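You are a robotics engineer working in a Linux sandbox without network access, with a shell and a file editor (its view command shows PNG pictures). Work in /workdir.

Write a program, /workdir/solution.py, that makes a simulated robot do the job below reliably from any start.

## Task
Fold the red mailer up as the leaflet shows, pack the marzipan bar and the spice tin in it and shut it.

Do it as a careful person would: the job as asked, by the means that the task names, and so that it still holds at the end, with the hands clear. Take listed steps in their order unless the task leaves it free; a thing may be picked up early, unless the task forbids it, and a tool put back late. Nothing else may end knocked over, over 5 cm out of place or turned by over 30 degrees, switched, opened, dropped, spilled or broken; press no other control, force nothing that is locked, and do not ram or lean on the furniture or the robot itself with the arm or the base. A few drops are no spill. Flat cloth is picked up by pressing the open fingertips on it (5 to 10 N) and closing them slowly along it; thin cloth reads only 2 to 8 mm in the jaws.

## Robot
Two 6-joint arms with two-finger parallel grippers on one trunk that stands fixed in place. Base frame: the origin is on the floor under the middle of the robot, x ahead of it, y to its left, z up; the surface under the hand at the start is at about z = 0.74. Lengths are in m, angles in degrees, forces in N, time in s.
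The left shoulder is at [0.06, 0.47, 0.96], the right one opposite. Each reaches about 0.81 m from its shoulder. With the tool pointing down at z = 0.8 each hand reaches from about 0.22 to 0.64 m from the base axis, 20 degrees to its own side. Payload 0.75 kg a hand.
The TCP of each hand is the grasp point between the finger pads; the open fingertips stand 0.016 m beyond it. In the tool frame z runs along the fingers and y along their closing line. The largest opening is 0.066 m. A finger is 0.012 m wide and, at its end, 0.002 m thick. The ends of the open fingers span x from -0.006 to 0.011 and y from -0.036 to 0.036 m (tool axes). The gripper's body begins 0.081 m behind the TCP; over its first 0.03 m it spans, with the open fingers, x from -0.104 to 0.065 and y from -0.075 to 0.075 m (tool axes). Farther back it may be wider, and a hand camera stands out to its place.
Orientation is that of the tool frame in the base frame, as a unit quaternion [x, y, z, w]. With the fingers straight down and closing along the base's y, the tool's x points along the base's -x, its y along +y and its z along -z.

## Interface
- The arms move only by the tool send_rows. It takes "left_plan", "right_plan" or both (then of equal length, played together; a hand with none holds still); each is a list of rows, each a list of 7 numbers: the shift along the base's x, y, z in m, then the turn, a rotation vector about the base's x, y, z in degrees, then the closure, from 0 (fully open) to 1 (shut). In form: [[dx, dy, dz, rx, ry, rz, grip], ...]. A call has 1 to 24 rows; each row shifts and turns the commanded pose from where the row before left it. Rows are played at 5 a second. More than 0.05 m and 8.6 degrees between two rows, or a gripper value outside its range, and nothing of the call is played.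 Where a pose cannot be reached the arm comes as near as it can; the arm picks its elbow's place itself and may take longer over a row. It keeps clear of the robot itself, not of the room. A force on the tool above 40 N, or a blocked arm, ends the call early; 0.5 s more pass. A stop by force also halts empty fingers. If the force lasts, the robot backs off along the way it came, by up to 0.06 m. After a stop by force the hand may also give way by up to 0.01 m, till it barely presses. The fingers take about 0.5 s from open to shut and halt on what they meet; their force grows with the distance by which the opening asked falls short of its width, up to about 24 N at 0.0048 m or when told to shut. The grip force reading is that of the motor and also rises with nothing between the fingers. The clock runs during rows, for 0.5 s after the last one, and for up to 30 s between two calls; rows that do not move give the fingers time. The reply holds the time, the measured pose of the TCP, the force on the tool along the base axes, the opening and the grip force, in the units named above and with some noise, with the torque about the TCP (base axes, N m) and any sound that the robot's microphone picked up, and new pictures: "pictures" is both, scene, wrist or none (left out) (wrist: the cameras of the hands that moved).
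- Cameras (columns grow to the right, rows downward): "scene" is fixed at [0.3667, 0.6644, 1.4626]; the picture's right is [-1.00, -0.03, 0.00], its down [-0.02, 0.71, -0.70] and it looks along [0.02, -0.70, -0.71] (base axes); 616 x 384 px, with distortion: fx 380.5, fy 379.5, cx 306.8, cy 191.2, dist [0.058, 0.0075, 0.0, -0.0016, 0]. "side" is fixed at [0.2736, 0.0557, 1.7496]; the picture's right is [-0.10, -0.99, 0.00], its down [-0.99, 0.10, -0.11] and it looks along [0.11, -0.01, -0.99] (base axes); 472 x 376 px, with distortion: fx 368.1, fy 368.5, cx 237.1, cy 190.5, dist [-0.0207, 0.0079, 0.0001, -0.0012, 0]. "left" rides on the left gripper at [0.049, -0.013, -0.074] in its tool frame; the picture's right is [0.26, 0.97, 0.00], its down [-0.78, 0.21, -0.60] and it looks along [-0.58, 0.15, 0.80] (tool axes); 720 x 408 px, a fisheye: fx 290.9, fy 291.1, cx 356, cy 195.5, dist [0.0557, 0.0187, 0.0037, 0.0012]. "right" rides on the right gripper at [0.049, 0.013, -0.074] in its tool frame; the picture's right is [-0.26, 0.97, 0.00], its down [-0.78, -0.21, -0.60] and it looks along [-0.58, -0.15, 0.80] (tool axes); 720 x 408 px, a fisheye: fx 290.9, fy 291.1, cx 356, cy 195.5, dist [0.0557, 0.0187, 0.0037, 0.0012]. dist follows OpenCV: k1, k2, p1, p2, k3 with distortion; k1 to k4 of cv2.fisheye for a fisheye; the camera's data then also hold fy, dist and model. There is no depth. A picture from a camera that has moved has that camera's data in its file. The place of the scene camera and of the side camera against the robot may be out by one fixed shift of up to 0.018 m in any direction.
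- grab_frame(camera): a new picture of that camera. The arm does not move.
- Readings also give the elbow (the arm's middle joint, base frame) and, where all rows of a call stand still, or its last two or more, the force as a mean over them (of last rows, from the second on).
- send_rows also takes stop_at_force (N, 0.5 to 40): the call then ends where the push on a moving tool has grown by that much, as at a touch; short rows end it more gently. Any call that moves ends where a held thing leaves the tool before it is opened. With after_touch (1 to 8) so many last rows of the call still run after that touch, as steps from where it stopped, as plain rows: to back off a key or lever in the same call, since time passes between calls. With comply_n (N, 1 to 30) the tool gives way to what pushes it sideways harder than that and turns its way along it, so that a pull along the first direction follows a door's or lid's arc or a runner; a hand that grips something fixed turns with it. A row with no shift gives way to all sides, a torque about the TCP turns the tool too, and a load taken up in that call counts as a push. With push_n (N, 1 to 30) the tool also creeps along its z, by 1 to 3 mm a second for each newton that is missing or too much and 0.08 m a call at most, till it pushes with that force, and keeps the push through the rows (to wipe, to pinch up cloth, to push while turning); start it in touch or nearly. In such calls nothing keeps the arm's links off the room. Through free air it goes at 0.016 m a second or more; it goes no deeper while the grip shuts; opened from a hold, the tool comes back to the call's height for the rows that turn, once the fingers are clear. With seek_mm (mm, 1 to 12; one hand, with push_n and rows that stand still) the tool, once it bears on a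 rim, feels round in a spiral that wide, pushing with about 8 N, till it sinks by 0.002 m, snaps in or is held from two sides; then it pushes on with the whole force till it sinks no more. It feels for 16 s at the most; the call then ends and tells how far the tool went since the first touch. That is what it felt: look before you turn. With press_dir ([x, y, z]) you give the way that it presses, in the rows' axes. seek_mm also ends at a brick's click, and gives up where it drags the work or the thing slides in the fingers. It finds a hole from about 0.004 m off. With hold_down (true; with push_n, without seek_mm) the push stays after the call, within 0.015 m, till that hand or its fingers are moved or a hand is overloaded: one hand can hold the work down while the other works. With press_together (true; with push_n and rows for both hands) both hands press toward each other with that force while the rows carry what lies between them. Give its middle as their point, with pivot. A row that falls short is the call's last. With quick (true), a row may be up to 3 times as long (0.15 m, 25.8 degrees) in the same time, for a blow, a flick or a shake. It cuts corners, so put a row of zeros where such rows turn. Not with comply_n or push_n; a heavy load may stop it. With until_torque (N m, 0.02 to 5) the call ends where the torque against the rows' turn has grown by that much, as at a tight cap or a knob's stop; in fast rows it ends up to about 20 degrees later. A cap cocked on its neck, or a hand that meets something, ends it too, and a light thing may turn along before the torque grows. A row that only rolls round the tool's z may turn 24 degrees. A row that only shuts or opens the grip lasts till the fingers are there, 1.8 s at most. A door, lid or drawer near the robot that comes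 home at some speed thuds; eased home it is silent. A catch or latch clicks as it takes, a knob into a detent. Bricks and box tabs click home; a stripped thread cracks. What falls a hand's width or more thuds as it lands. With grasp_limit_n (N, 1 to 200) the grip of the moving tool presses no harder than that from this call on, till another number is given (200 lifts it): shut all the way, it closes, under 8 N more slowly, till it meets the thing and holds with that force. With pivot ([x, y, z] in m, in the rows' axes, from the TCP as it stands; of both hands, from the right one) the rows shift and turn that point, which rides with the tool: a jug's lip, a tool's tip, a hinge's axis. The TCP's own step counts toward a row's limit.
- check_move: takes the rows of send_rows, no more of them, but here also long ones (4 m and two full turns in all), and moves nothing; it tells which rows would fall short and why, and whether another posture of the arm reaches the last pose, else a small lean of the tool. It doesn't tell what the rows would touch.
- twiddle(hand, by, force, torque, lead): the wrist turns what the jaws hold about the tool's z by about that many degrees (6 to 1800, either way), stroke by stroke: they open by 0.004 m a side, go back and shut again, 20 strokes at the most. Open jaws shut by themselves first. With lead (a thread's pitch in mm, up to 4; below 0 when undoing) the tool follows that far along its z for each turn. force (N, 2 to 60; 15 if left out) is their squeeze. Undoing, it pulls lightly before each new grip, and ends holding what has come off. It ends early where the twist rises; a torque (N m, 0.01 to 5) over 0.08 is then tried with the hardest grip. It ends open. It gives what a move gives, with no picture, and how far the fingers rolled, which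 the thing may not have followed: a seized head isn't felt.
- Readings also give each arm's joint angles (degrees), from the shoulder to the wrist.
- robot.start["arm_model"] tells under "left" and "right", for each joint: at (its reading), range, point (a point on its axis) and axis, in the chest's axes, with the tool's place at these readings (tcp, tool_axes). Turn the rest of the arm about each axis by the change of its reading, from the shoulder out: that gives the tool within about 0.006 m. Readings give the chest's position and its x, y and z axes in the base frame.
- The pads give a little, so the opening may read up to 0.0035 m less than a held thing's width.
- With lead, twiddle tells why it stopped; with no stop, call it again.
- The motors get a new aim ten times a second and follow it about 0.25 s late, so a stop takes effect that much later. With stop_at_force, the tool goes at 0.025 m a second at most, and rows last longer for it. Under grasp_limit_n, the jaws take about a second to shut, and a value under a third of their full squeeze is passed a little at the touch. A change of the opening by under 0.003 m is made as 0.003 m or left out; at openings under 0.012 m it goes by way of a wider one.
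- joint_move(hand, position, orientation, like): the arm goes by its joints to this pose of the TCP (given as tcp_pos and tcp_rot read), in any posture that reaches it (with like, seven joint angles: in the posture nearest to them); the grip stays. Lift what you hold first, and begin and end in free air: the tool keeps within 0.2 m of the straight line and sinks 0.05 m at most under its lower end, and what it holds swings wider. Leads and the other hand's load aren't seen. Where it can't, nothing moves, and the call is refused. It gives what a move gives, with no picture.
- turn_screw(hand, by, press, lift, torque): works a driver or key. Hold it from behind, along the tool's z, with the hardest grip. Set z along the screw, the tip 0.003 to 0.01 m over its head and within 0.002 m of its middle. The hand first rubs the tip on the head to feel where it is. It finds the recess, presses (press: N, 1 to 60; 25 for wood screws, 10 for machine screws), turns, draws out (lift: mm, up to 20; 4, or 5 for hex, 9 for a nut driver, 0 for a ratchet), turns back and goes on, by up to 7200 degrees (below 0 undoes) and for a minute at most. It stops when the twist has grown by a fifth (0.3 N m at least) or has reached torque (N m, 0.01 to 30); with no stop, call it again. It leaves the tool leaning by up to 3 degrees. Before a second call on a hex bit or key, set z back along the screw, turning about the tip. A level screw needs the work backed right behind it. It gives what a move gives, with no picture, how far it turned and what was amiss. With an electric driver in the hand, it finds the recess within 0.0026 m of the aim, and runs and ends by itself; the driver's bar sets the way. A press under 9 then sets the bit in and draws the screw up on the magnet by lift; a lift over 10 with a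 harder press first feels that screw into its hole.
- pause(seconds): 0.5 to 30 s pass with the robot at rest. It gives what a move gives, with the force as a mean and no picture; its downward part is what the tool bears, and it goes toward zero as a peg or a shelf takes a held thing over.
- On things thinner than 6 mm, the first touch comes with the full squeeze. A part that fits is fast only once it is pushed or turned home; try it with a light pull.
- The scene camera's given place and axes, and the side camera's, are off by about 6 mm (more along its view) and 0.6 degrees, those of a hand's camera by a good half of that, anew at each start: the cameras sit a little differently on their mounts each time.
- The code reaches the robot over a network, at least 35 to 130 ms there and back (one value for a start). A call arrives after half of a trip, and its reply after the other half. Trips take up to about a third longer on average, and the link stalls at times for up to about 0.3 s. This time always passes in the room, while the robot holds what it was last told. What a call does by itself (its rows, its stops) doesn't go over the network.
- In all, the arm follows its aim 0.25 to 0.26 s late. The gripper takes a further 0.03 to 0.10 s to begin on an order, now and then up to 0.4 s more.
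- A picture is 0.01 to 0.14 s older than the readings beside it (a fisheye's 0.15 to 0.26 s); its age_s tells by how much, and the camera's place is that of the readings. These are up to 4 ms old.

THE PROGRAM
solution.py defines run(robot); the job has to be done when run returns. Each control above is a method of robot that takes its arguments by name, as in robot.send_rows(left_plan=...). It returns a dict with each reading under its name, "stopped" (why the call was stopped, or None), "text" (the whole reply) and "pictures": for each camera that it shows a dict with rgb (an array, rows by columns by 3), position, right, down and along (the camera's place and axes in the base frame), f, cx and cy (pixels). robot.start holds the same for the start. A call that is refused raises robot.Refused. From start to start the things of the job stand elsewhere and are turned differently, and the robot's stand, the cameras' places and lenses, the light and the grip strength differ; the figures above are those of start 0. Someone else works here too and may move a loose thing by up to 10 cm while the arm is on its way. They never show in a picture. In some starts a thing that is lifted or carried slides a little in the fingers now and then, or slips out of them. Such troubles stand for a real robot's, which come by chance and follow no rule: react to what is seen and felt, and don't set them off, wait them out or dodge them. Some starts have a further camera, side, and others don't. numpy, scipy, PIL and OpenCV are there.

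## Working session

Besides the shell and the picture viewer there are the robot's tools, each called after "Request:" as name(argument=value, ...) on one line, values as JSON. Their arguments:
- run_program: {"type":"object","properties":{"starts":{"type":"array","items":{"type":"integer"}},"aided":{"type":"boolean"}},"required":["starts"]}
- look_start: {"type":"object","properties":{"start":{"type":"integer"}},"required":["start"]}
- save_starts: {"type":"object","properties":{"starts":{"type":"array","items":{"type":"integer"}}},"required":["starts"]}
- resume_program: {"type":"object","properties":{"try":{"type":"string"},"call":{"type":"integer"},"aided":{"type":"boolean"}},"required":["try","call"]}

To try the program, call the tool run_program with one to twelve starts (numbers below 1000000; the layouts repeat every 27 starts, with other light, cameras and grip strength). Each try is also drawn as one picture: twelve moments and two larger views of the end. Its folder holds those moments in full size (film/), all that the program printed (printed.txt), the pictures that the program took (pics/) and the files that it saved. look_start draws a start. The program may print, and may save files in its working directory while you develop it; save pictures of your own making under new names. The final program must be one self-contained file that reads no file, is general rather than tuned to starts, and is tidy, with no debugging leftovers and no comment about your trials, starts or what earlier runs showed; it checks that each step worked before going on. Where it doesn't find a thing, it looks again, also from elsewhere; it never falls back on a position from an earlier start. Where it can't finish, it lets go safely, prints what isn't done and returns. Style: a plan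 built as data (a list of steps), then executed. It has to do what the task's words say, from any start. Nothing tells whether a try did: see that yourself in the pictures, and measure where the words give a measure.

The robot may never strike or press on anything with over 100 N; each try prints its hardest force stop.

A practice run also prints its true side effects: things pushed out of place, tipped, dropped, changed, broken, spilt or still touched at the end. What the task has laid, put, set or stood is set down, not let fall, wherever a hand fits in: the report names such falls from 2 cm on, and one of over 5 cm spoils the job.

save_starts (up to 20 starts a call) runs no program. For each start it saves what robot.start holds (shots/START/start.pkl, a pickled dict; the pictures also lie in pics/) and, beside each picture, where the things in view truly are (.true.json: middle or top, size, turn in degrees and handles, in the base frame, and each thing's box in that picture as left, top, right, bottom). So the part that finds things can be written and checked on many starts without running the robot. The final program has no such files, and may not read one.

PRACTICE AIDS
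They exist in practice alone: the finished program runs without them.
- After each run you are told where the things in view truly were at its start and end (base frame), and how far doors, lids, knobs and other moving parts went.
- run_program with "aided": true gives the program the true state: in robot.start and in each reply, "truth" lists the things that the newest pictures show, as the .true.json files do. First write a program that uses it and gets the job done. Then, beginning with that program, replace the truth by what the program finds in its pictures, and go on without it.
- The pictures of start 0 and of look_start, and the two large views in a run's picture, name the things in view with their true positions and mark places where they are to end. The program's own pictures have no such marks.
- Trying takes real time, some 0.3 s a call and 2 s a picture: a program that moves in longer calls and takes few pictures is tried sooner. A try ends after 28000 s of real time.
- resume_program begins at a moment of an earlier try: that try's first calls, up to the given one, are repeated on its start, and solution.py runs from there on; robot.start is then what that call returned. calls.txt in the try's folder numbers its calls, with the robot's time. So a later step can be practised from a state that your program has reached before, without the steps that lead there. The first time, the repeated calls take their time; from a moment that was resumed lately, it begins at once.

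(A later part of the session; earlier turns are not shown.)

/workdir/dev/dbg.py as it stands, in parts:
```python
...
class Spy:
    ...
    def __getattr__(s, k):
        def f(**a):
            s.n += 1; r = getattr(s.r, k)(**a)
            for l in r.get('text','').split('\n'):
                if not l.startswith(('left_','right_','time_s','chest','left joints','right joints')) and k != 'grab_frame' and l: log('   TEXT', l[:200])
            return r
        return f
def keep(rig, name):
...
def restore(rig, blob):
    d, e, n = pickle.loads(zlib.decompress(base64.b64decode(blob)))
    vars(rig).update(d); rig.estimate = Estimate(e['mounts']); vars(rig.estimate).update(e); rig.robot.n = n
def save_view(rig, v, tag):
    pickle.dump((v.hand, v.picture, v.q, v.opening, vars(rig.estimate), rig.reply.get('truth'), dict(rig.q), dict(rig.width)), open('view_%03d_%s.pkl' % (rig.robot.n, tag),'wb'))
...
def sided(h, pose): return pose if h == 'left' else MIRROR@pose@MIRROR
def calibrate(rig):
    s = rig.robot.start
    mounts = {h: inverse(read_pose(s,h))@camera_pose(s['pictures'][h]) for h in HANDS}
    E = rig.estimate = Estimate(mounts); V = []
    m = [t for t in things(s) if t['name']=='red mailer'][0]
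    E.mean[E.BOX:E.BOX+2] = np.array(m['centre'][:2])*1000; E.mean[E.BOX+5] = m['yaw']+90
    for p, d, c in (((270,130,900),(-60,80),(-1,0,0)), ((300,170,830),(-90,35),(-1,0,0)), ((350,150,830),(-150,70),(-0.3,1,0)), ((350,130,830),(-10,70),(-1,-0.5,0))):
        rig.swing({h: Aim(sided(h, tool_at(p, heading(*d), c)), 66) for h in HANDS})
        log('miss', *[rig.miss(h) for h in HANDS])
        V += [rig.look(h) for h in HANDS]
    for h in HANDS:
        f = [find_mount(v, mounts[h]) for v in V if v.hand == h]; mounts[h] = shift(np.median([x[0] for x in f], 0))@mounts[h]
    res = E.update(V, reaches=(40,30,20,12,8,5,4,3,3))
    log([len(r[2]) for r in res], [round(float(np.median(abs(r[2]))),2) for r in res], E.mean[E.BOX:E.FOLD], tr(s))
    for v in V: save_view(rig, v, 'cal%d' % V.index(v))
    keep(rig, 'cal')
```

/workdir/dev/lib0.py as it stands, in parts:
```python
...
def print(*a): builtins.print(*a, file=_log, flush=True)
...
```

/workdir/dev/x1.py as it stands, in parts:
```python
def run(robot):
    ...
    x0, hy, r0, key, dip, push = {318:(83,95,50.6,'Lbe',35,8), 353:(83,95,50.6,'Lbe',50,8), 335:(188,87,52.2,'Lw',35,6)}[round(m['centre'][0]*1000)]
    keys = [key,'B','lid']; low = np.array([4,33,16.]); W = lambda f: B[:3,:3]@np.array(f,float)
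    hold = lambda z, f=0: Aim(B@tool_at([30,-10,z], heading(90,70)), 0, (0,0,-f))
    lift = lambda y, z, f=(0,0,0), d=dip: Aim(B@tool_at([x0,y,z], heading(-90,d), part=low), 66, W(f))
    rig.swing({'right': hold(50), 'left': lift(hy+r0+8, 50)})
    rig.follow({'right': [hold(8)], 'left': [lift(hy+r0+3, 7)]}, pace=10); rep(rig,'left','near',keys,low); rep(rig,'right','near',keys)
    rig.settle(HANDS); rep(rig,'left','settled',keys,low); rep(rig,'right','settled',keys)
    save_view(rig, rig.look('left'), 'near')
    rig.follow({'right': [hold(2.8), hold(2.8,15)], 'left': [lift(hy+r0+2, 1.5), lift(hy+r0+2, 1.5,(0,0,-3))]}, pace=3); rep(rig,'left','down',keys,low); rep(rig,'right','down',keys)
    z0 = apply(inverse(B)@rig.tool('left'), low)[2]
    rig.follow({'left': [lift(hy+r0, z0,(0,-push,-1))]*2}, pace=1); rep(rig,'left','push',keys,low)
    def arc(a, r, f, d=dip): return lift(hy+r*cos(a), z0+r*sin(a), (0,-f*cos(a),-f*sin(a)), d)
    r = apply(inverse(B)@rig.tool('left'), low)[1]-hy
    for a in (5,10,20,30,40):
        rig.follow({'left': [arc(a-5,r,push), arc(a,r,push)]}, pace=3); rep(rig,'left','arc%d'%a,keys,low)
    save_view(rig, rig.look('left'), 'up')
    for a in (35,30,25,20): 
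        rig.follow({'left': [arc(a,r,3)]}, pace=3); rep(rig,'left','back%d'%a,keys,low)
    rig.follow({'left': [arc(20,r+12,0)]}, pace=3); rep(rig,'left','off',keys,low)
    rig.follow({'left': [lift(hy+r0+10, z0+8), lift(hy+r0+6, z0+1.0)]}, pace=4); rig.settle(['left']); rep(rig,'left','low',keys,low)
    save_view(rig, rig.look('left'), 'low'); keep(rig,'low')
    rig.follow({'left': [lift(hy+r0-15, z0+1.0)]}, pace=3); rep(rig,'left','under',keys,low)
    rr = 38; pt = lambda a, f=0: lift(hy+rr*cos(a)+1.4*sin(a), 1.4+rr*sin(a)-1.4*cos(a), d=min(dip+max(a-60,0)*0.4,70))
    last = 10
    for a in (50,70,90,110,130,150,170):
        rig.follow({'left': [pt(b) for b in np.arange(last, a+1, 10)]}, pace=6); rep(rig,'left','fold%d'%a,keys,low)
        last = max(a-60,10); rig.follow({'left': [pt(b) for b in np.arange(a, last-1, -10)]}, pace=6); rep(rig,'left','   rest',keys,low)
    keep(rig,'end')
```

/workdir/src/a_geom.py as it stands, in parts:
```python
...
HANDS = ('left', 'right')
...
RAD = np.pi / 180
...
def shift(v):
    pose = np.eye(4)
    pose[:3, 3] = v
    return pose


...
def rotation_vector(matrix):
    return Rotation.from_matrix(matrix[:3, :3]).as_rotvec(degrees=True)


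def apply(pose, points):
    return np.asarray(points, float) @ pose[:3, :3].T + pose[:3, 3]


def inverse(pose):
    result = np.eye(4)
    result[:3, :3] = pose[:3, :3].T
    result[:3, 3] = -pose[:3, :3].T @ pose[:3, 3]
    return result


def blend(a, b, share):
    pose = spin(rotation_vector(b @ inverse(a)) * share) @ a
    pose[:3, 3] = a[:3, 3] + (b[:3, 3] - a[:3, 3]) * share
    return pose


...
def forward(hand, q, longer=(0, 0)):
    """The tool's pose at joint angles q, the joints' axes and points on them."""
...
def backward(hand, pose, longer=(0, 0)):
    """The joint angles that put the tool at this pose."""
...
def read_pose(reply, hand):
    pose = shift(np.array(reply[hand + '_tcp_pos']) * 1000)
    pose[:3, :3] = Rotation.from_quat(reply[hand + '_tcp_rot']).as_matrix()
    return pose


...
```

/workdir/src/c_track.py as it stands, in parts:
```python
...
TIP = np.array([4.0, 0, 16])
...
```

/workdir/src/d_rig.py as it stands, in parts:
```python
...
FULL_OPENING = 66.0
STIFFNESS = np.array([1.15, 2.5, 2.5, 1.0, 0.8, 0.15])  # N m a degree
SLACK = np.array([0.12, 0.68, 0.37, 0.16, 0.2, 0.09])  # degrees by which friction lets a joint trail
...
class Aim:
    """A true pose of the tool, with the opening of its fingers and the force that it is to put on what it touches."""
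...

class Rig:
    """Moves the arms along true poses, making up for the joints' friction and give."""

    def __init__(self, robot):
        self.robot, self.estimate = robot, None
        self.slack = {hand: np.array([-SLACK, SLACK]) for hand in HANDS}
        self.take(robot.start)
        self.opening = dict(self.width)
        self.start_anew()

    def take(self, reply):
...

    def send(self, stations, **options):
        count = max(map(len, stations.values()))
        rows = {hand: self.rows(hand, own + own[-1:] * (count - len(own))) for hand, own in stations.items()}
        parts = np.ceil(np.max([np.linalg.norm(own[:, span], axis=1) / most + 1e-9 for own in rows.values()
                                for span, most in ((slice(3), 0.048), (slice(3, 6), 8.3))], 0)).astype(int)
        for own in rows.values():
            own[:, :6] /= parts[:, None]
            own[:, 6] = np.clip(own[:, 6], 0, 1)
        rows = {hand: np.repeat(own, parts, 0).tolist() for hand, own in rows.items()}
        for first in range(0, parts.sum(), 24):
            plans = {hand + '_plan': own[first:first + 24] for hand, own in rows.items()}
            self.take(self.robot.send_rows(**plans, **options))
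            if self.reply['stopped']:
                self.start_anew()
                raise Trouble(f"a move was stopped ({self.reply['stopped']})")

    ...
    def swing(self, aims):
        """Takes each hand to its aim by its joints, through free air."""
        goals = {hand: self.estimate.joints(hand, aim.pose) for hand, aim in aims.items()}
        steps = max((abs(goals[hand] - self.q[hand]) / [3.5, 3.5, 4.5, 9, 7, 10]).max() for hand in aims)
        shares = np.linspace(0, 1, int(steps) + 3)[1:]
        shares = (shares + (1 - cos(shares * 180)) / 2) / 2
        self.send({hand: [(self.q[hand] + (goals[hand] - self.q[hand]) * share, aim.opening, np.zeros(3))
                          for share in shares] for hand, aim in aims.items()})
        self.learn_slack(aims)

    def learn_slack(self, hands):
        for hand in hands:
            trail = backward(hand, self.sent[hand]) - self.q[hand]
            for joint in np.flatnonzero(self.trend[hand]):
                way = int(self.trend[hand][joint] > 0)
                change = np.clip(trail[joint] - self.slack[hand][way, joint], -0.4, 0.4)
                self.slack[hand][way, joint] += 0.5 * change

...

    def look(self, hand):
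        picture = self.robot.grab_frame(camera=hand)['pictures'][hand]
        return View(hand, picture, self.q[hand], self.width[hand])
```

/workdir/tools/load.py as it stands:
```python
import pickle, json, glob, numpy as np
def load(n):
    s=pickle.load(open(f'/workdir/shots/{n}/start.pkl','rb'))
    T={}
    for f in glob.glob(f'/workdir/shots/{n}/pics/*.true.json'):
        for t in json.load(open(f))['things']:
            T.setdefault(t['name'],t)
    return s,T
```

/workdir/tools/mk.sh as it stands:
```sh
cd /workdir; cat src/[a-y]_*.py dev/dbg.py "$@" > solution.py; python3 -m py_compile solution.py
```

View /workdir/out/a.png

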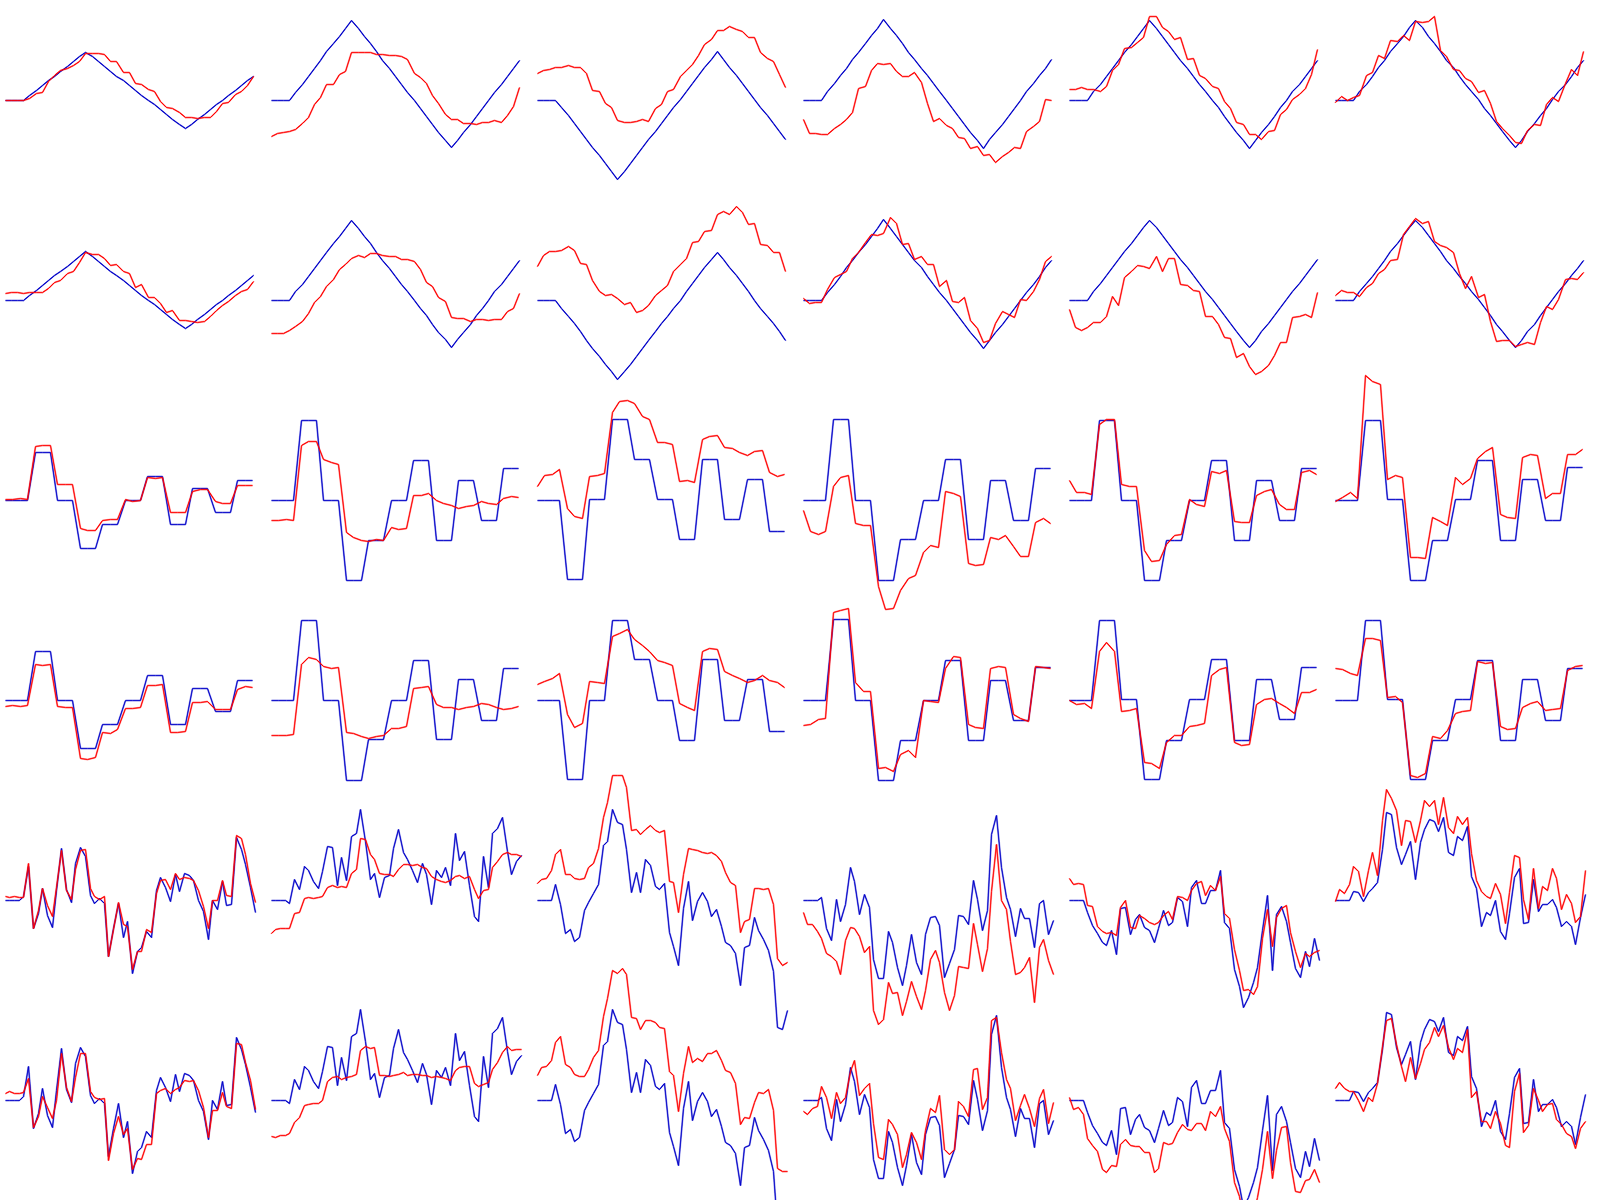

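```bash
cd /workdir; cat > /tmp/p.py <<'P'
exec(open('/workdir/tools/env.py').read())
np.set_printoptions(precision=2,suppress=True,linewidth=220,floatmode='fixed')
for n,h,sl in ((20,'left',slice(0,16)),(5,'right',slice(0,26))):
  D=pickle.load(open(f'runs/012_start{n}/id.pkl','rb'))
  for d in D[sl]:
    c,m,F,T,ja=d[2][h]; Pc,Pm=forward(h,c)[0],forward(h,m)[0]; ja=np.delete(ja,2)*([-1,1,1,-1,1,-1] if h=='left' else 1)+[0,11.2,-11.2,0,0,0]
    print(d[0][:4],'%4.1f'%d[1],'cmd-read',c-ja,'pose-read',m-ja,'dp',(Pm-Pc)[:3,3].round(1),'dr',rotation_vector(Pm@inverse(Pc)))
P
python3 /tmp/p.py
```

```text
swin  3.6 cmd-read [-0.07  0.59 -0.36  0.17 -0.45  0.03] pose-read [-0.06  0.07 -0.02 -0.08  0.03  0.00] dp [-1.40 -0.60  4.10] dr [-0.54  0.10 -0.05]
wait  4.7 cmd-read [-0.07  0.59 -0.66  0.67 -0.25 -0.07] pose-read [-0.04  0.07 -0.06 -0.12 -0.05 -0.00] dp [-1.10 -0.10  3.30] dr [-0.54  0.26  0.51]
wait  6.3 cmd-read [-0.07  0.49 -0.66  0.67 -0.25 -0.07] pose-read [-0.04  0.00 -0.02 -0.18 -0.06  0.10] dp [-1.30 -0.00  2.90] dr [-0.54  0.26  0.51]
wait  8.8 cmd-read [-0.07  0.49 -0.66  0.67 -0.15 -0.07] pose-read [-0.05 -0.03  0.09 -0.11 -0.01 -0.04] dp [-1.90  0.30  2.50] dr [-0.44  0.42  0.56]
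step  9.6 cmd-read [-0.17  0.59 -1.66  1.47  0.05 -0.97] pose-read [-0.02 -0.04  0.11 -0.20 -0.06  0.15] dp [-4.50  2.40  0.40] dr [-0.46  0.44  0.94]
wait 10.7 cmd-read [-0.17  0.59 -1.56  1.47 -0.05 -1.07] pose-read [-0.00  0.04  0.03  0.04 -0.03 -0.12] dp [-4.30  2.30  0.40] dr [-0.46  0.48  0.78]
wait 12.8 cmd-read [-0.17  0.49 -1.56  1.47 -0.05 -1.07] pose-read [-0.01 -0.05 -0.02  0.07 -0.03 -0.18] dp [-4.10  2.20  0.50] dr [-0.46  0.48  0.78]
step 13.6 cmd-read [-0.37 -1.01 -0.56  0.57 -0.45 -0.67] pose-read [ 0.02 -0.01  0.03 -0.01 -0.06 -0.15] dp [-3.80  3.60 -8.70] dr [-0.03  1.34  0.34]
wait 14.7 cmd-read [-0.37 -0.91 -0.66  0.57 -0.35 -0.57] pose-read [ 0.03  0.04 -0.04 -0.08 -0.02  0.03] dp [-3.50  3.70 -8.40] dr [-0.03  1.24  0.39]
wait 16.8 cmd-read [-0.37 -0.91 -0.66  0.67 -0.35 -0.57] pose-read [ 0.02 -0.02 -0.01  0.04 -0.02 -0.00] dp [-3.60  3.70 -8.10] dr [-0.03  1.24  0.39]
step 17.6 cmd-read [-0.47 -1.11 -0.26  0.17 -0.65 -0.57] pose-read [ 0.03  0.06 -0.09  0.00  0.09 -0.02] dp [-2.60  3.50 -8.40] dr [-0.10  1.13 -0.11]
wait 18.6 cmd-read [-0.47 -1.01 -0.46  0.67 -0.55 -0.57] pose-read [-0.03  0.05 -0.01 -0.07 -0.08 -0.02] dp [-2.50  3.50 -8.30] dr [-0.15  1.29  0.46]
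wait 20.7 cmd-read [-0.47 -1.01 -0.46  0.67 -0.55 -0.57] pose-read [-0.02 -0.01  0.03 -0.05 -0.07 -0.04] dp [-2.60  3.60 -8.00] dr [-0.15  1.29  0.46]
step 21.5 cmd-read [-0.07  0.09 -1.36  1.17  0.05 -0.57] pose-read [ 0.03  0.05  0.05 -0.10 -0.05 -0.00] dp [-5.00  2.70 -3.80] dr [-0.09  1.05  0.86]
wait 22.6 cmd-read [-0.07  0.09 -1.16  0.97 -0.15 -0.47] pose-read [ 0.04  0.09 -0.08  0.01 -0.03 -0.01] dp [-4.20  2.00 -2.80] dr [-0.19  0.89  0.56]
wait 24.6 cmd-read [-0.07  0.09 -1.06  0.87 -0.15 -0.47] pose-read [ 0.06  0.08 -0.05 -0.01 -0.02 -0.12] dp [-3.90  2.00 -2.50] dr [-0.19  0.89  0.56]
swin  3.6 cmd-read [-0.19  0.89 -0.89 -0.03  0.18 -0.06] pose-read [-0.03  0.05 -0.04  0.00 -0.04  0.05] dp [-2.70 -0.90  3.50] dr [ 0.15 -0.11 -0.02]
wait  4.7 cmd-read [-0.19  0.89 -1.19 -0.03  0.68 -0.06] pose-read [ 0.00  0.06 -0.08 -0.12 -0.00  0.19] dp [-2.50 -1.30  2.30] dr [ 0.15 -0.32 -0.17]
wait  6.3 cmd-read [-0.19  0.79 -1.19 -0.03  0.68 -0.06] pose-read [-0.01 -0.05  0.02 -0.08 -0.09  0.12] dp [-2.60 -1.60  1.90] dr [ 0.15 -0.32 -0.17]
wait  8.9 cmd-read [-0.19  0.79 -1.29 -0.03  0.68 -0.06] pose-read [-0.02  0.02 -0.08 -0.09  0.01  0.12] dp [-2.90 -2.00  1.20] dr [ 0.04 -0.21 -0.15]
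stai  9.7 cmd-read [-0.07  0.89 -1.49 -0.23  0.68  0.34] pose-read [-0.01  0.04 -0.05 -0.17 -0.08  0.24] dp [-2.80 -3.10  0.90] dr [ 0.04 -0.19 -0.08]
stai 10.5 cmd-read [ 0.05  0.89 -1.69 -0.23  0.78  0.24] pose-read [-0.02 -0.04  0.05 -0.06 -0.17  0.16] dp [-2.60 -4.50  0.20] dr [ 0.05 -0.12 -0.35]
stai 11.3 cmd-read [ 0.17  0.99 -1.89 -0.03  0.98  0.24] pose-read [-0.01  0.05 -0.04  0.02 -0.04  0.04] dp [-1.80 -5.60 -0.30] dr [-0.05 -0.22 -0.30]
stai 12.1 cmd-read [ 0.19  0.89 -1.69 -0.03  0.68  0.24] pose-read [-0.00  0.02  0.03 -0.12 -0.04  0.10] dp [-1.90 -6.10 -0.60] dr [-0.27 -0.09 -0.21]
stai 12.9 cmd-read [ 0.21  0.89 -1.79 -0.13  0.88  0.34] pose-read [ 0.04 -0.02  0.09 -0.08 -0.26  0.11] dp [-1.70 -5.60 -0.60] dr [-0.03 -0.29 -0.30]
stai 13.7 cmd-read [ 0.23  0.89 -1.59  0.07  0.48  0.34] pose-read [ 0.00  0.02  0.09  0.05 -0.16  0.12] dp [-1.80 -6.10 -0.30] dr [-0.24 -0.05 -0.19]
stai 14.5 cmd-read [ 0.15  0.89 -1.59 -0.03  0.68  0.34] pose-read [-0.02 -0.00  0.03  0.00 -0.02 -0.04] dp [-1.80 -5.30  0.30] dr [-0.11 -0.17 -0.04]
stai 15.3 cmd-read [ 0.17  0.89 -1.69  0.07  0.68 -0.16] pose-read [-0.07  0.05  0.03  0.11 -0.04 -0.12] dp [-1.70 -6.20 -0.70] dr [-0.22  0.05 -0.51]
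stai 16.1 cmd-read [ 0.19  0.89 -1.89  0.27  0.88 -0.06] pose-read [ 0.04 -0.03  0.04  0.08 -0.07 -0.01] dp [-2.10 -6.50 -1.10] dr [-0.32 -0.18 -0.37]
stai 16.9 cmd-read [ 0.11  0.89 -1.99  0.27  0.98  0.04] pose-read [ 0.08 -0.07  0.05 -0.06 -0.22  0.07] dp [-2.50 -6.00 -1.20] dr [-0.30 -0.41 -0.23]
stai 17.9 cmd-read [-0.01  0.69 -1.69 -0.23  0.68 -0.16] pose-read [ 0.04 -0.00  0.00  0.03 -0.04 -0.06] dp [-4.30 -4.40 -1.70] dr [-0.20  0.29 -0.41]
stai 18.7 cmd-read [-0.13  0.49 -1.49 -0.43  0.68 -0.16] pose-read [ 0.05 -0.03  0.05 -0.12 -0.20  0.20] dp [-4.60 -3.00 -2.40] dr [-0.11  0.30 -0.59]
stai 19.5 cmd-read [-0.15  0.29 -1.29 -0.13  0.48  0.14] pose-read [ 0.05  0.05 -0.19 -0.15  0.11  0.20] dp [-4.50 -2.90 -3.20] dr [-0.45  0.28  0.05]
stai 20.3 cmd-read [-0.17  0.09 -1.09 -0.33  0.28 -0.06] pose-read [-0.02  0.06 -0.16 -0.11  0.11  0.11] dp [-4.70 -2.70 -4.20] dr [-0.47  0.65 -0.18]
stai 21.1 cmd-read [-0.29 -0.11 -0.89 -0.13  0.58 -0.16] pose-read [-0.01 -0.00 -0.03 -0.11 -0.03  0.15] dp [-4.10 -1.50 -5.00] dr [-0.37  0.28 -0.20]
stai 21.9 cmd-read [-0.21 -0.31 -0.89 -0.33  0.38 -0.26] pose-read [ 0.03 -0.02  0.01 -0.03 -0.05  0.13] dp [-5.10 -2.10 -6.80] dr [-0.49  0.76 -0.41]
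stai 22.7 cmd-read [-0.33 -0.41 -0.89 -0.23  0.28 -0.06] pose-read [-0.03  0.07 -0.06  0.05 -0.08 -0.01] dp [-5.80 -2.00 -8.30] dr [-0.63  0.78 -0.01]
stai 23.7 cmd-read [-0.05 -0.61 -0.69 -0.43  0.08  0.04] pose-read [ 0.02 -0.00  0.07  0.06 -0.11 -0.07] dp [-4.80 -3.10 -9.00] dr [-0.64  1.01 -0.15]
stai 24.5 cmd-read [-0.17 -0.81 -0.89 -0.23  0.58 -0.16] pose-read [ 0.09  0.01  0.04 -0.08 -0.02  0.23] dp [ -5.60  -3.10 -11.70] dr [-0.88  0.90 -0.35]
stai 25.3 cmd-read [-0.09 -0.91 -0.89 -0.43  0.38 -0.16] pose-read [-0.02  0.05  0.01  0.06 -0.02 -0.10] dp [ -5.40  -4.00 -12.70] dr [-0.89  1.23 -0.37]
stai 26.1 cmd-read [-0.21 -0.91 -0.79 -0.13  0.38 -0.26] pose-read [-0.02  0.04  0.05  0.04 -0.03  0.09] dp [ -5.50  -3.60 -12.60] dr [-1.01  1.08 -0.35]
stai 26.9 cmd-read [-0.13 -0.81 -1.09 -0.43  0.48  0.34] pose-read [ 0.01  0.02 -0.04 -0.08 -0.05  0.21] dp [ -5.80  -4.10 -12.40] dr [-0.90  1.01 -0.08]
```

```bash
cd /workdir; cat > /tmp/p.py <<'P'
exec(open('/workdir/tools/env.py').read())
im=np.full((1200,1600,3),255,np.uint8)
for r,(n,h) in enumerate([(5,'left'),(5,'right'),(20,'left'),(20,'right'),(6,'left'),(6,'right')]):
    D=pickle.load(open(f'runs/012_start{n}/id.pkl','rb')); C=[];M=[];Fs=[]
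    for d in D:
        c,m,F,T,ja=d[2][h]; Pc,ax,pt=forward(h,c); Pm=forward(h,m)[0]; J=np.cross(ax,Pc[:3,3]-pt).T*RAD
        C.append(c[:3]); M.append(c[:3]+np.linalg.solve(J[:,:3],(Pm-Pc)[:3,3])); Fs.append(J[:,:3].T@F/RAD/1000)
    C,M,Fs=map(np.array,(C,M,Fs))
    for j in range(3):
        f=lambda i,v:(int(j*533+5+i*520/len(D)),int(r*200+100-v*40))
        for A,col in ((C-C[0],(200,0,0)),(M-C[0],(0,0,255)),(C-M,(0,150,0)),(-Fs/2.5,(150,150,150))): cv2.polylines(im,[np.array([f(i,v) for i,v in enumerate(A[:,j])])],False,col,1,cv2.LINE_AA)
    print(n,h,[np.polyfit((C-M)[:,j],Fs[:,j],1) for j in range(3)])
cv2.imwrite('out/a.png',im)
P
python3 /tmp/p.py
```

```text
5 left [array([-9.81,  0.08]), array([-2.28,  1.13]), array([-5.31, -3.95])]
5 right [array([1.76, 0.01]), array([-0.61,  0.39]), array([-9.71, -8.68])]
20 left [array([-8.12, -0.56]), array([-2.28,  0.56]), array([-5.17, -3.62])]
20 right [array([ 2.79, -0.54]), array([-0.71,  0.45]), array([-7.4 , -3.05])]
6 left [array([0.51, 0.08]), array([-2.89,  1.51]), array([-3.74, -3.15])]
6 right [array([-0.97, -0.01]), array([-2.17,  0.48]), array([-4.68, -4.03])]
```

View /workdir/out/a.png

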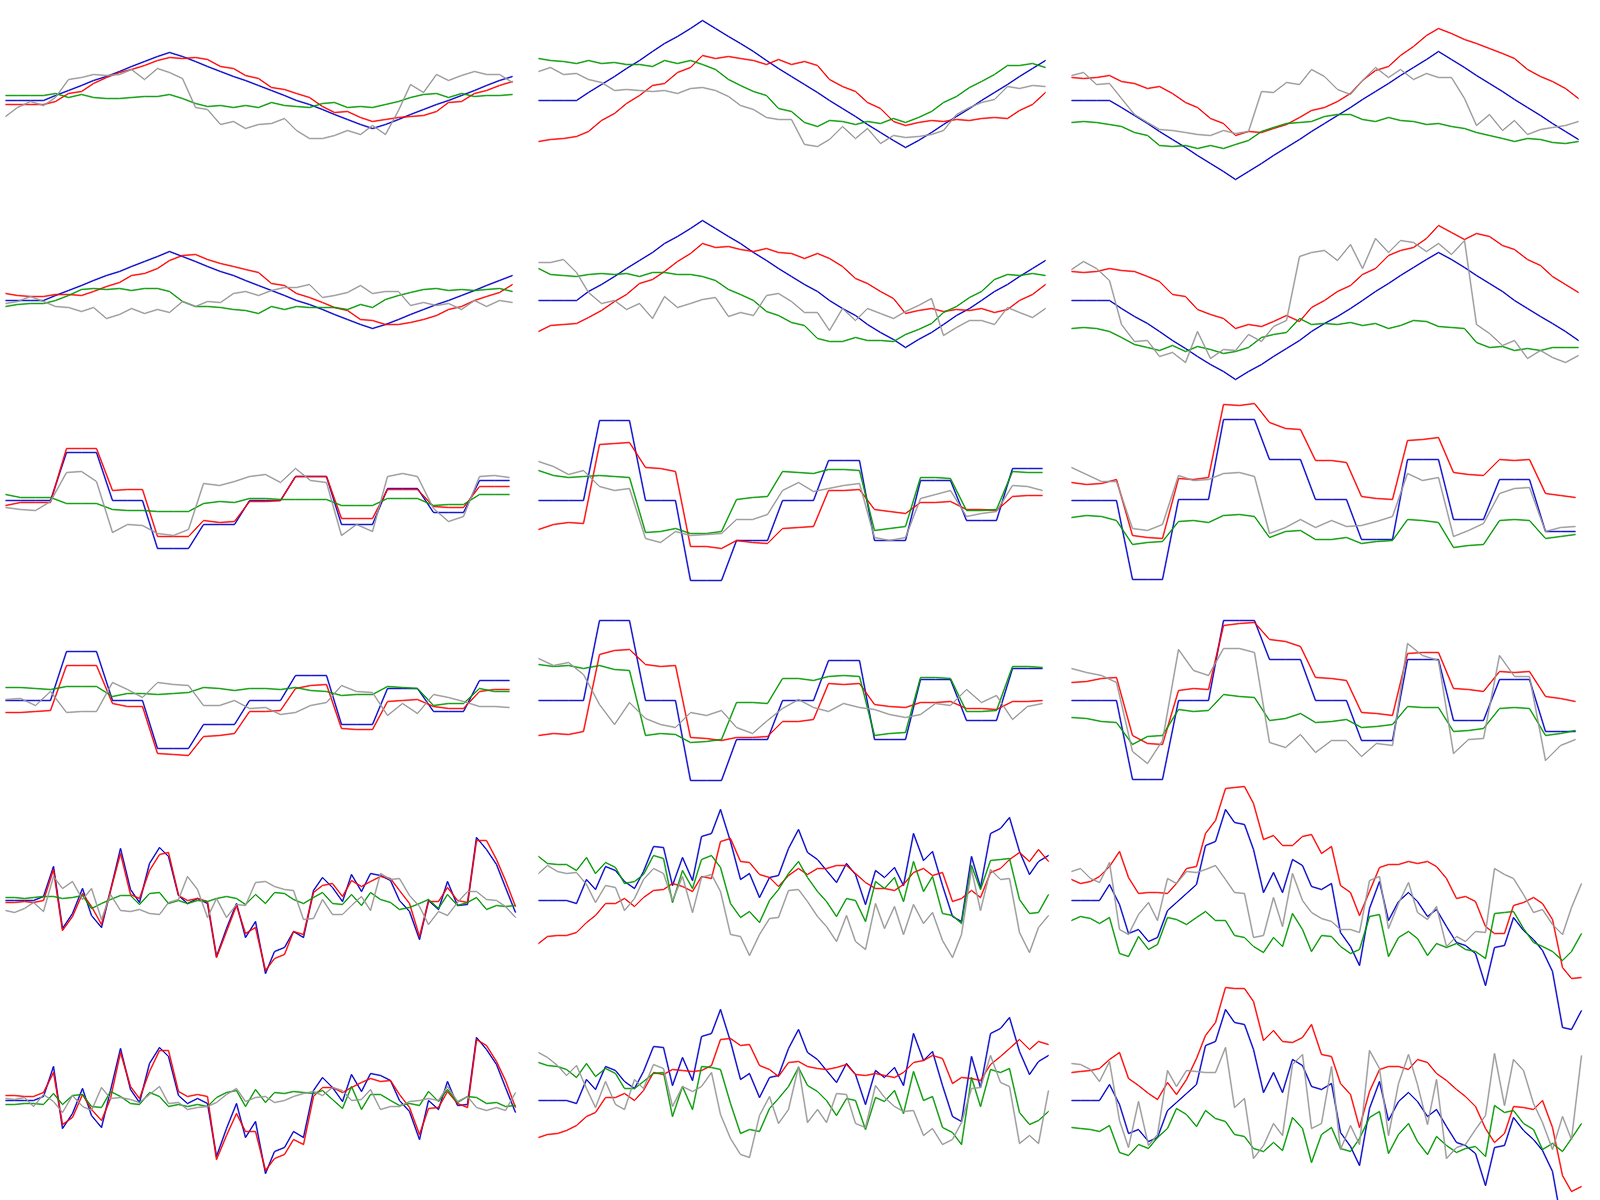

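```bash
cd /workdir; cat > /tmp/f.py <<'P'
exec(open('/workdir/tools/env.py').read())
np.set_printoptions(precision=2,suppress=True,linewidth=220)
S=[]
for n in (5,6,20):
    s,T=load(n)
    H=pickle.load(open(f'runs/008_start{n}/hist.pkl','rb')); D=pickle.load(open(f'runs/012_start{n}/id.pkl','rb'))
    for h in HANDS:
        last=read_pose(s,h); seq=[]
        for c,r in H:
            P=shift(c[h][0]*1000); P[:3,:3]=Rotation.from_quat(c[h][1]).as_matrix()
            seq.append(([backward(h,blend(last,P,a)) for a in np.linspace(0,1,9)[1:]],read_pose(r,h))); last=P
        S.append((n,h,'r',backward(h,read_pose(s,h)),seq))
        S.append((n,h,'s',backward(h,read_pose(s,h)),[([d[2][h][0]],forward(h,d[2][h][1])[0]) for d in D]))
def grav(h,q):
    P,ax,pt=forward(h,q); M=[(0.79,pt[1]+(pt[2]-pt[1])*0.65,1),(0.73,(pt[2]+pt[3])/2,2),(0.9,apply(P,[-10,0,-110]),5)]
    return np.array([sum(np.cross(c-pt[i],[0,0,-9.81*m])@ax[i] for m,c,k in M if k>=i) for i in range(6)])/1000
PRE=[]
for n,h,k,q0,seq in S:
    o=[]
    for qs,Pm in seq:
        Pc,ax,pt=forward(h,qs[-1]); J=np.cross(ax,apply(Pc,TIP)-pt).T*RAD
        o.append((qs,[grav(h,q) for q in qs],J,apply(Pm,TIP)-apply(Pc,TIP)))
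    PRE.append((n,h,k,q0,o))
def res(x,sel,full=False):
    R=[]
    for n,h,k,q0,o in sel:
        q=q0.copy()
        for i,(qs,gs,J,dp) in enumerate(o):
            for c,g in zip(qs,gs):
                d=abs(x[:6])+x[6:12]*abs(g); off=x[12:18]*g+x[18:24]*([-1,1,1,-1,1,-1] if h=='left' else 1); q=np.clip(q,c+off-d,c+off+d); q+=(c+off-q)*x[24]*(len(qs)==1)
            R.append(J@(q-c)-dp)
    return np.array(R)
x0=np.r_[.12,.7,.4,.1,.1,.1,np.zeros(19)]
def fit(idx,sel,x0=x0):
    def f(y): x=x0.copy(); x[idx]=y; return np.r_[res(x,sel).ravel(),(y-x0[idx])*2]
    x=x0.copy(); x[idx]=least_squares(f,x0[idx],diff_step=None,loss='soft_l1').x; return x
for name,idx in (('3 const',[0,1,2,19,20,24]),('3 grav',[0,1,2,13,14,24]),('3 grav+load',[0,1,2,7,8,13,14,24]),('all',list(range(25)))):
    x=fit(idx,PRE); print(name,x[:24].reshape(4,6).round(2).tolist(),x[24].round(2),[res(x,[p for p in PRE if p[2]==k]).std(0) for k in 'rs'])
x=fit([0,1,2,3,4,7,8,13,14,15,16,24],PRE); print(x[:24].reshape(4,6),x[24],res(x,PRE).std(0))
for n in (5,6,20):
  for h in HANDS:
    sel=[p for p in PRE if p[:2]==(n,h)]; y=fit([0,1,2,13,14],sel,x); print(n,h,y[[0,1,2,13,14]],res(y,sel).std(0))
print(grav('left',PRE[0][4][3][0][0]))
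P
python3 /tmp/f.py
```

```text
3 const [[0.12, 0.77, 0.42, 0.1, 0.1, 0.1], [0.0, 0.0, 0.0, 0.0, 0.0, 0.0], [0.0, 0.0, 0.0, 0.0, 0.0, 0.0], [0.0, 0.03, 0.66, 0.0, 0.0, 0.0]] 0.04 [array([1.1 , 1.12, 2.39]), array([1.2 , 0.98, 1.57])]
3 grav [[0.13, 0.79, 0.42, 0.1, 0.1, 0.1], [0.0, 0.0, 0.0, 0.0, 0.0, 0.0], [0.0, 0.01, 0.21, 0.0, 0.0, 0.0], [0.0, 0.0, 0.0, 0.0, 0.0, 0.0]] 0.05 [array([1.1 , 1.21, 2.31]), array([1.33, 0.96, 1.34])]
3 grav+load [[0.13, 0.2, 0.51, 0.1, 0.1, 0.1], [0.0, 0.08, -0.03, 0.0, 0.0, 0.0], [0.0, 0.01, 0.21, 0.0, 0.0, 0.0], [0.0, 0.0, 0.0, 0.0, 0.0, 0.0]] 0.06 [array([1.07, 1.19, 2.2 ]), array([1.32, 0.94, 1.36])]
all [[0.13, 0.22, 0.39, 0.18, 0.32, 0.04], [0.0, 0.08, 0.01, -0.14, -0.38, 0.0], [-0.0, 0.23, -0.02, 0.53, -0.16, -0.01], [-0.06, -1.68, 0.69, 0.1, 0.08, -0.21]] 0.04 [array([1.01, 1.12, 1.44]), array([1.14, 0.79, 1.24])]
[[ 0.13  0.28  0.49  0.13  0.21  0.1 ]
 [ 0.    0.07 -0.01  0.    0.    0.  ]
 [ 0.    0.01  0.2   0.5  -0.33  0.  ]
 [ 0.    0.    0.    0.    0.    0.  ]] 0.06209020819073989 [1.24 1.07 1.68]
5 left [ 0.15  0.32  0.5  -0.    0.2 ] [0.99 0.68 1.18]
5 right [0.17 0.3  0.47 0.02 0.25] [0.92 0.86 1.01]
6 left [ 0.09  0.24  0.55 -0.01  0.23] [1.08 0.64 1.18]
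6 right [0.16 0.25 0.5  0.01 0.22] [0.91 0.96 1.47]
20 left [0.13 0.35 0.47 0.03 0.16] [0.82 1.1  1.61]
20 right [0.11 0.3  0.46 0.02 0.1 ] [0.86 1.21 1.46]
[ 0.    5.67  2.8   0.26 -0.16 -0.05]
```

```bash
cd /workdir && python3 - <<'P'
s=open('src/d_rig.py').read()
a=s.index('class Rig:')
s=s[:a]+'''def friction_band(hand, q):
    """For waist, shoulder and elbow: by how much each sags under the arm's weight, and trails a moving command."""
    pose, axes, points = forward(hand, q)
    reach = np.linalg.norm((np.vstack([points[2:4], apply(pose, -110 * Z)]) - points[0])[:, :2], axis=1) / 100
    shoulder, elbow = reach @ [0.86, 0.36, 0.88], reach @ [-1.24, 0.36, 0.88]
    return np.array([0, 0.01 * shoulder, 0.21 * elbow]), np.array([0.13, 0.22 + 0.08 * shoulder, 0.44])


def tip_rates(hand, q):
    """How the fingertips move for a degree of each joint."""
    pose, axes, points = forward(hand, q)
    return np.cross(axes, apply(pose, TIP) - points).T * RAD


class Rig:
    """Moves the arms along true poses, making up for the joints' friction and give."""

    def __init__(self, robot):
        self.robot, self.estimate = robot, None
        self.bias = {hand: np.zeros(3) for hand in HANDS}
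        self.sent, self.trend, self.goal, self.force = {}, {}, {}, {}
        self.take(robot.start)
        self.opening = dict(self.width)
        self.start_anew(HANDS)

    def take(self, reply):
        self.reply = reply
        self.q = {hand: backward(hand, read_pose(reply, hand)) for hand in HANDS}
        self.width = {hand: reply[hand + '_gripper_width'] * 1000 for hand in HANDS}

    def start_anew(self, hands):
        """Takes the present place of these hands as the commanded one."""
        for hand in hands:
            self.sent[hand], self.goal[hand] = read_pose(self.reply, hand), self.q[hand]
            self.trend[hand], self.force[hand] = np.zeros(3), np.zeros(3)

    def tool(self, hand):
        return self.estimate.tool(hand, self.q[hand])

    def aimed(self, hand):
        return Aim(self.estimate.tool(hand, self.goal[hand]), self.opening[hand], self.force[hand])

    def miss(self, hand):
        """How far the fingertips are from their aim."""
        return apply(self.tool(hand), TIP) - apply(self.aimed(hand).pose, TIP)

    def joint_miss(self, hand):
        return np.linalg.solve(tip_rates(hand, self.goal[hand])[:, :3], self.miss(hand))

    def rows(self, hand, stations):
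        """Rows that lead the joints through these stations, each with readings, opening and force."""
        rows, place = [], self.goal[hand][:3] + self.joint_miss(hand)
        for q, opening, force in stations:
            moving = abs(q[:3] - place) > 0.04
            self.trend[hand][moving] = np.sign(q[:3] - place)[moving]
            place[moving] = q[:3][moving]
            sag, trail = friction_band(hand, q)
            command = q + force @ tip_rates(hand, q) / RAD / 1000 / STIFFNESS
            command[:3] += self.trend[hand] * trail - sag + self.bias[hand]
            pose = forward(hand, command)[0]
            rows.append([*(pose[:3, 3] - self.sent[hand][:3, 3]) / 1000,
                         *rotation_vector(pose @ inverse(self.sent[hand])), 1 - opening / FULL_OPENING])
            self.sent[hand], self.goal[hand], self.opening[hand], self.force[hand] = pose, q, opening, force
        return np.array(rows)

'''+s[s.index('    def send('):s.index('    def learn_slack')]+'''    def learn(self, hands, gain):
        """Corrects the later commands by what these free hands have missed their aims by."""
        for hand in hands:
            self.bias[hand] = np.clip(self.bias[hand] - gain * self.joint_miss(hand), -0.8, 0.8)

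    def settle(self, hands, within=1.0):
        """Corrects free hands till their fingertips are where they were aimed."""
        for _ in range(3):
            off = [hand for hand in hands if np.linalg.norm(self.miss(hand)) > within]
            if not off:
                return
            self.learn(off, 0.7)
            self.send({hand: [(self.goal[hand], self.opening[hand], np.zeros(3))] * 2 for hand in off})

'''+s[s.index('    def look('):]
s=s.replace("self.learn_slack(aims)","self.learn(aims, 0.3)").replace("self.start_anew()\n","self.start_anew(HANDS)\n")
s=s.replace("STIFFNESS = np.array([1.15, 2.5, 2.5, 1.0, 0.8, 0.15])","STIFFNESS = np.array([1.3, 4.3, 3.8, 1.1, 1.0, 0.15])")
s='\n'.join(l for l in s.split('\n') if not l.startswith('SLACK'))
open('src/d_rig.py','w').write(s)
s=open('dev/dbg.py').read()
s=s.replace("            return r\n        return f","""            if s.rig and 'left_tcp_pos' in r:
                s.hist.append((s.n, {h: (s.rig.sent[h], s.rig.goal[h], s.rig.force[h], s.rig.trend[h].copy(), s.rig.bias[h]) for h in HANDS}, {k: v for k, v in r.items() if k not in ('pictures','text')})); pickle.dump(s.hist, open('hist.pkl','wb'))
            return r
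        return f""").replace("s.n = 0","s.n = 0; s.rig = None; s.hist = []")
s=s.replace("def calibrate(rig):\n","def calibrate(rig):\n    rig.robot.rig = rig\n").replace("rig.robot.n = n\n","rig.robot.n = n; rig.robot.rig = rig\n")
open('dev/dbg.py','w').write(s)
P
sed -i 's/hold(2.8,15)/hold(2.8,12)/' dev/x1.py
sed -i "s/rig.follow({'left': \[lift(hy+r0+10, z0+8), lift(hy+r0+6, z0+1.0)\]}, pace=4); rig.settle(\['left'\])/rig.follow({'left': [lift(hy+r0+10, z0+8), lift(hy+r0+6, z0+5.0)]}, pace=4); rig.settle(['left']); rig.follow({'left': [lift(hy+r0+3, z0+0.5)]}, pace=2)/; s/lift(hy+r0-15, z0+1.0)/lift(hy+r0-10, z0+0.7)/" dev/x1.py
sed -i "s/for a in (5,10,20,30,40):/for a in (5,10,15,20,25,30,35,40,45):/; s/for a in (35,30,25,20): /for a in (30,):/; s/arc(20,r+12,0)/arc(30,r+12,0)/" dev/x1.py
sh tools/mk.sh dev/x1.py
```

```text
(no output)
```

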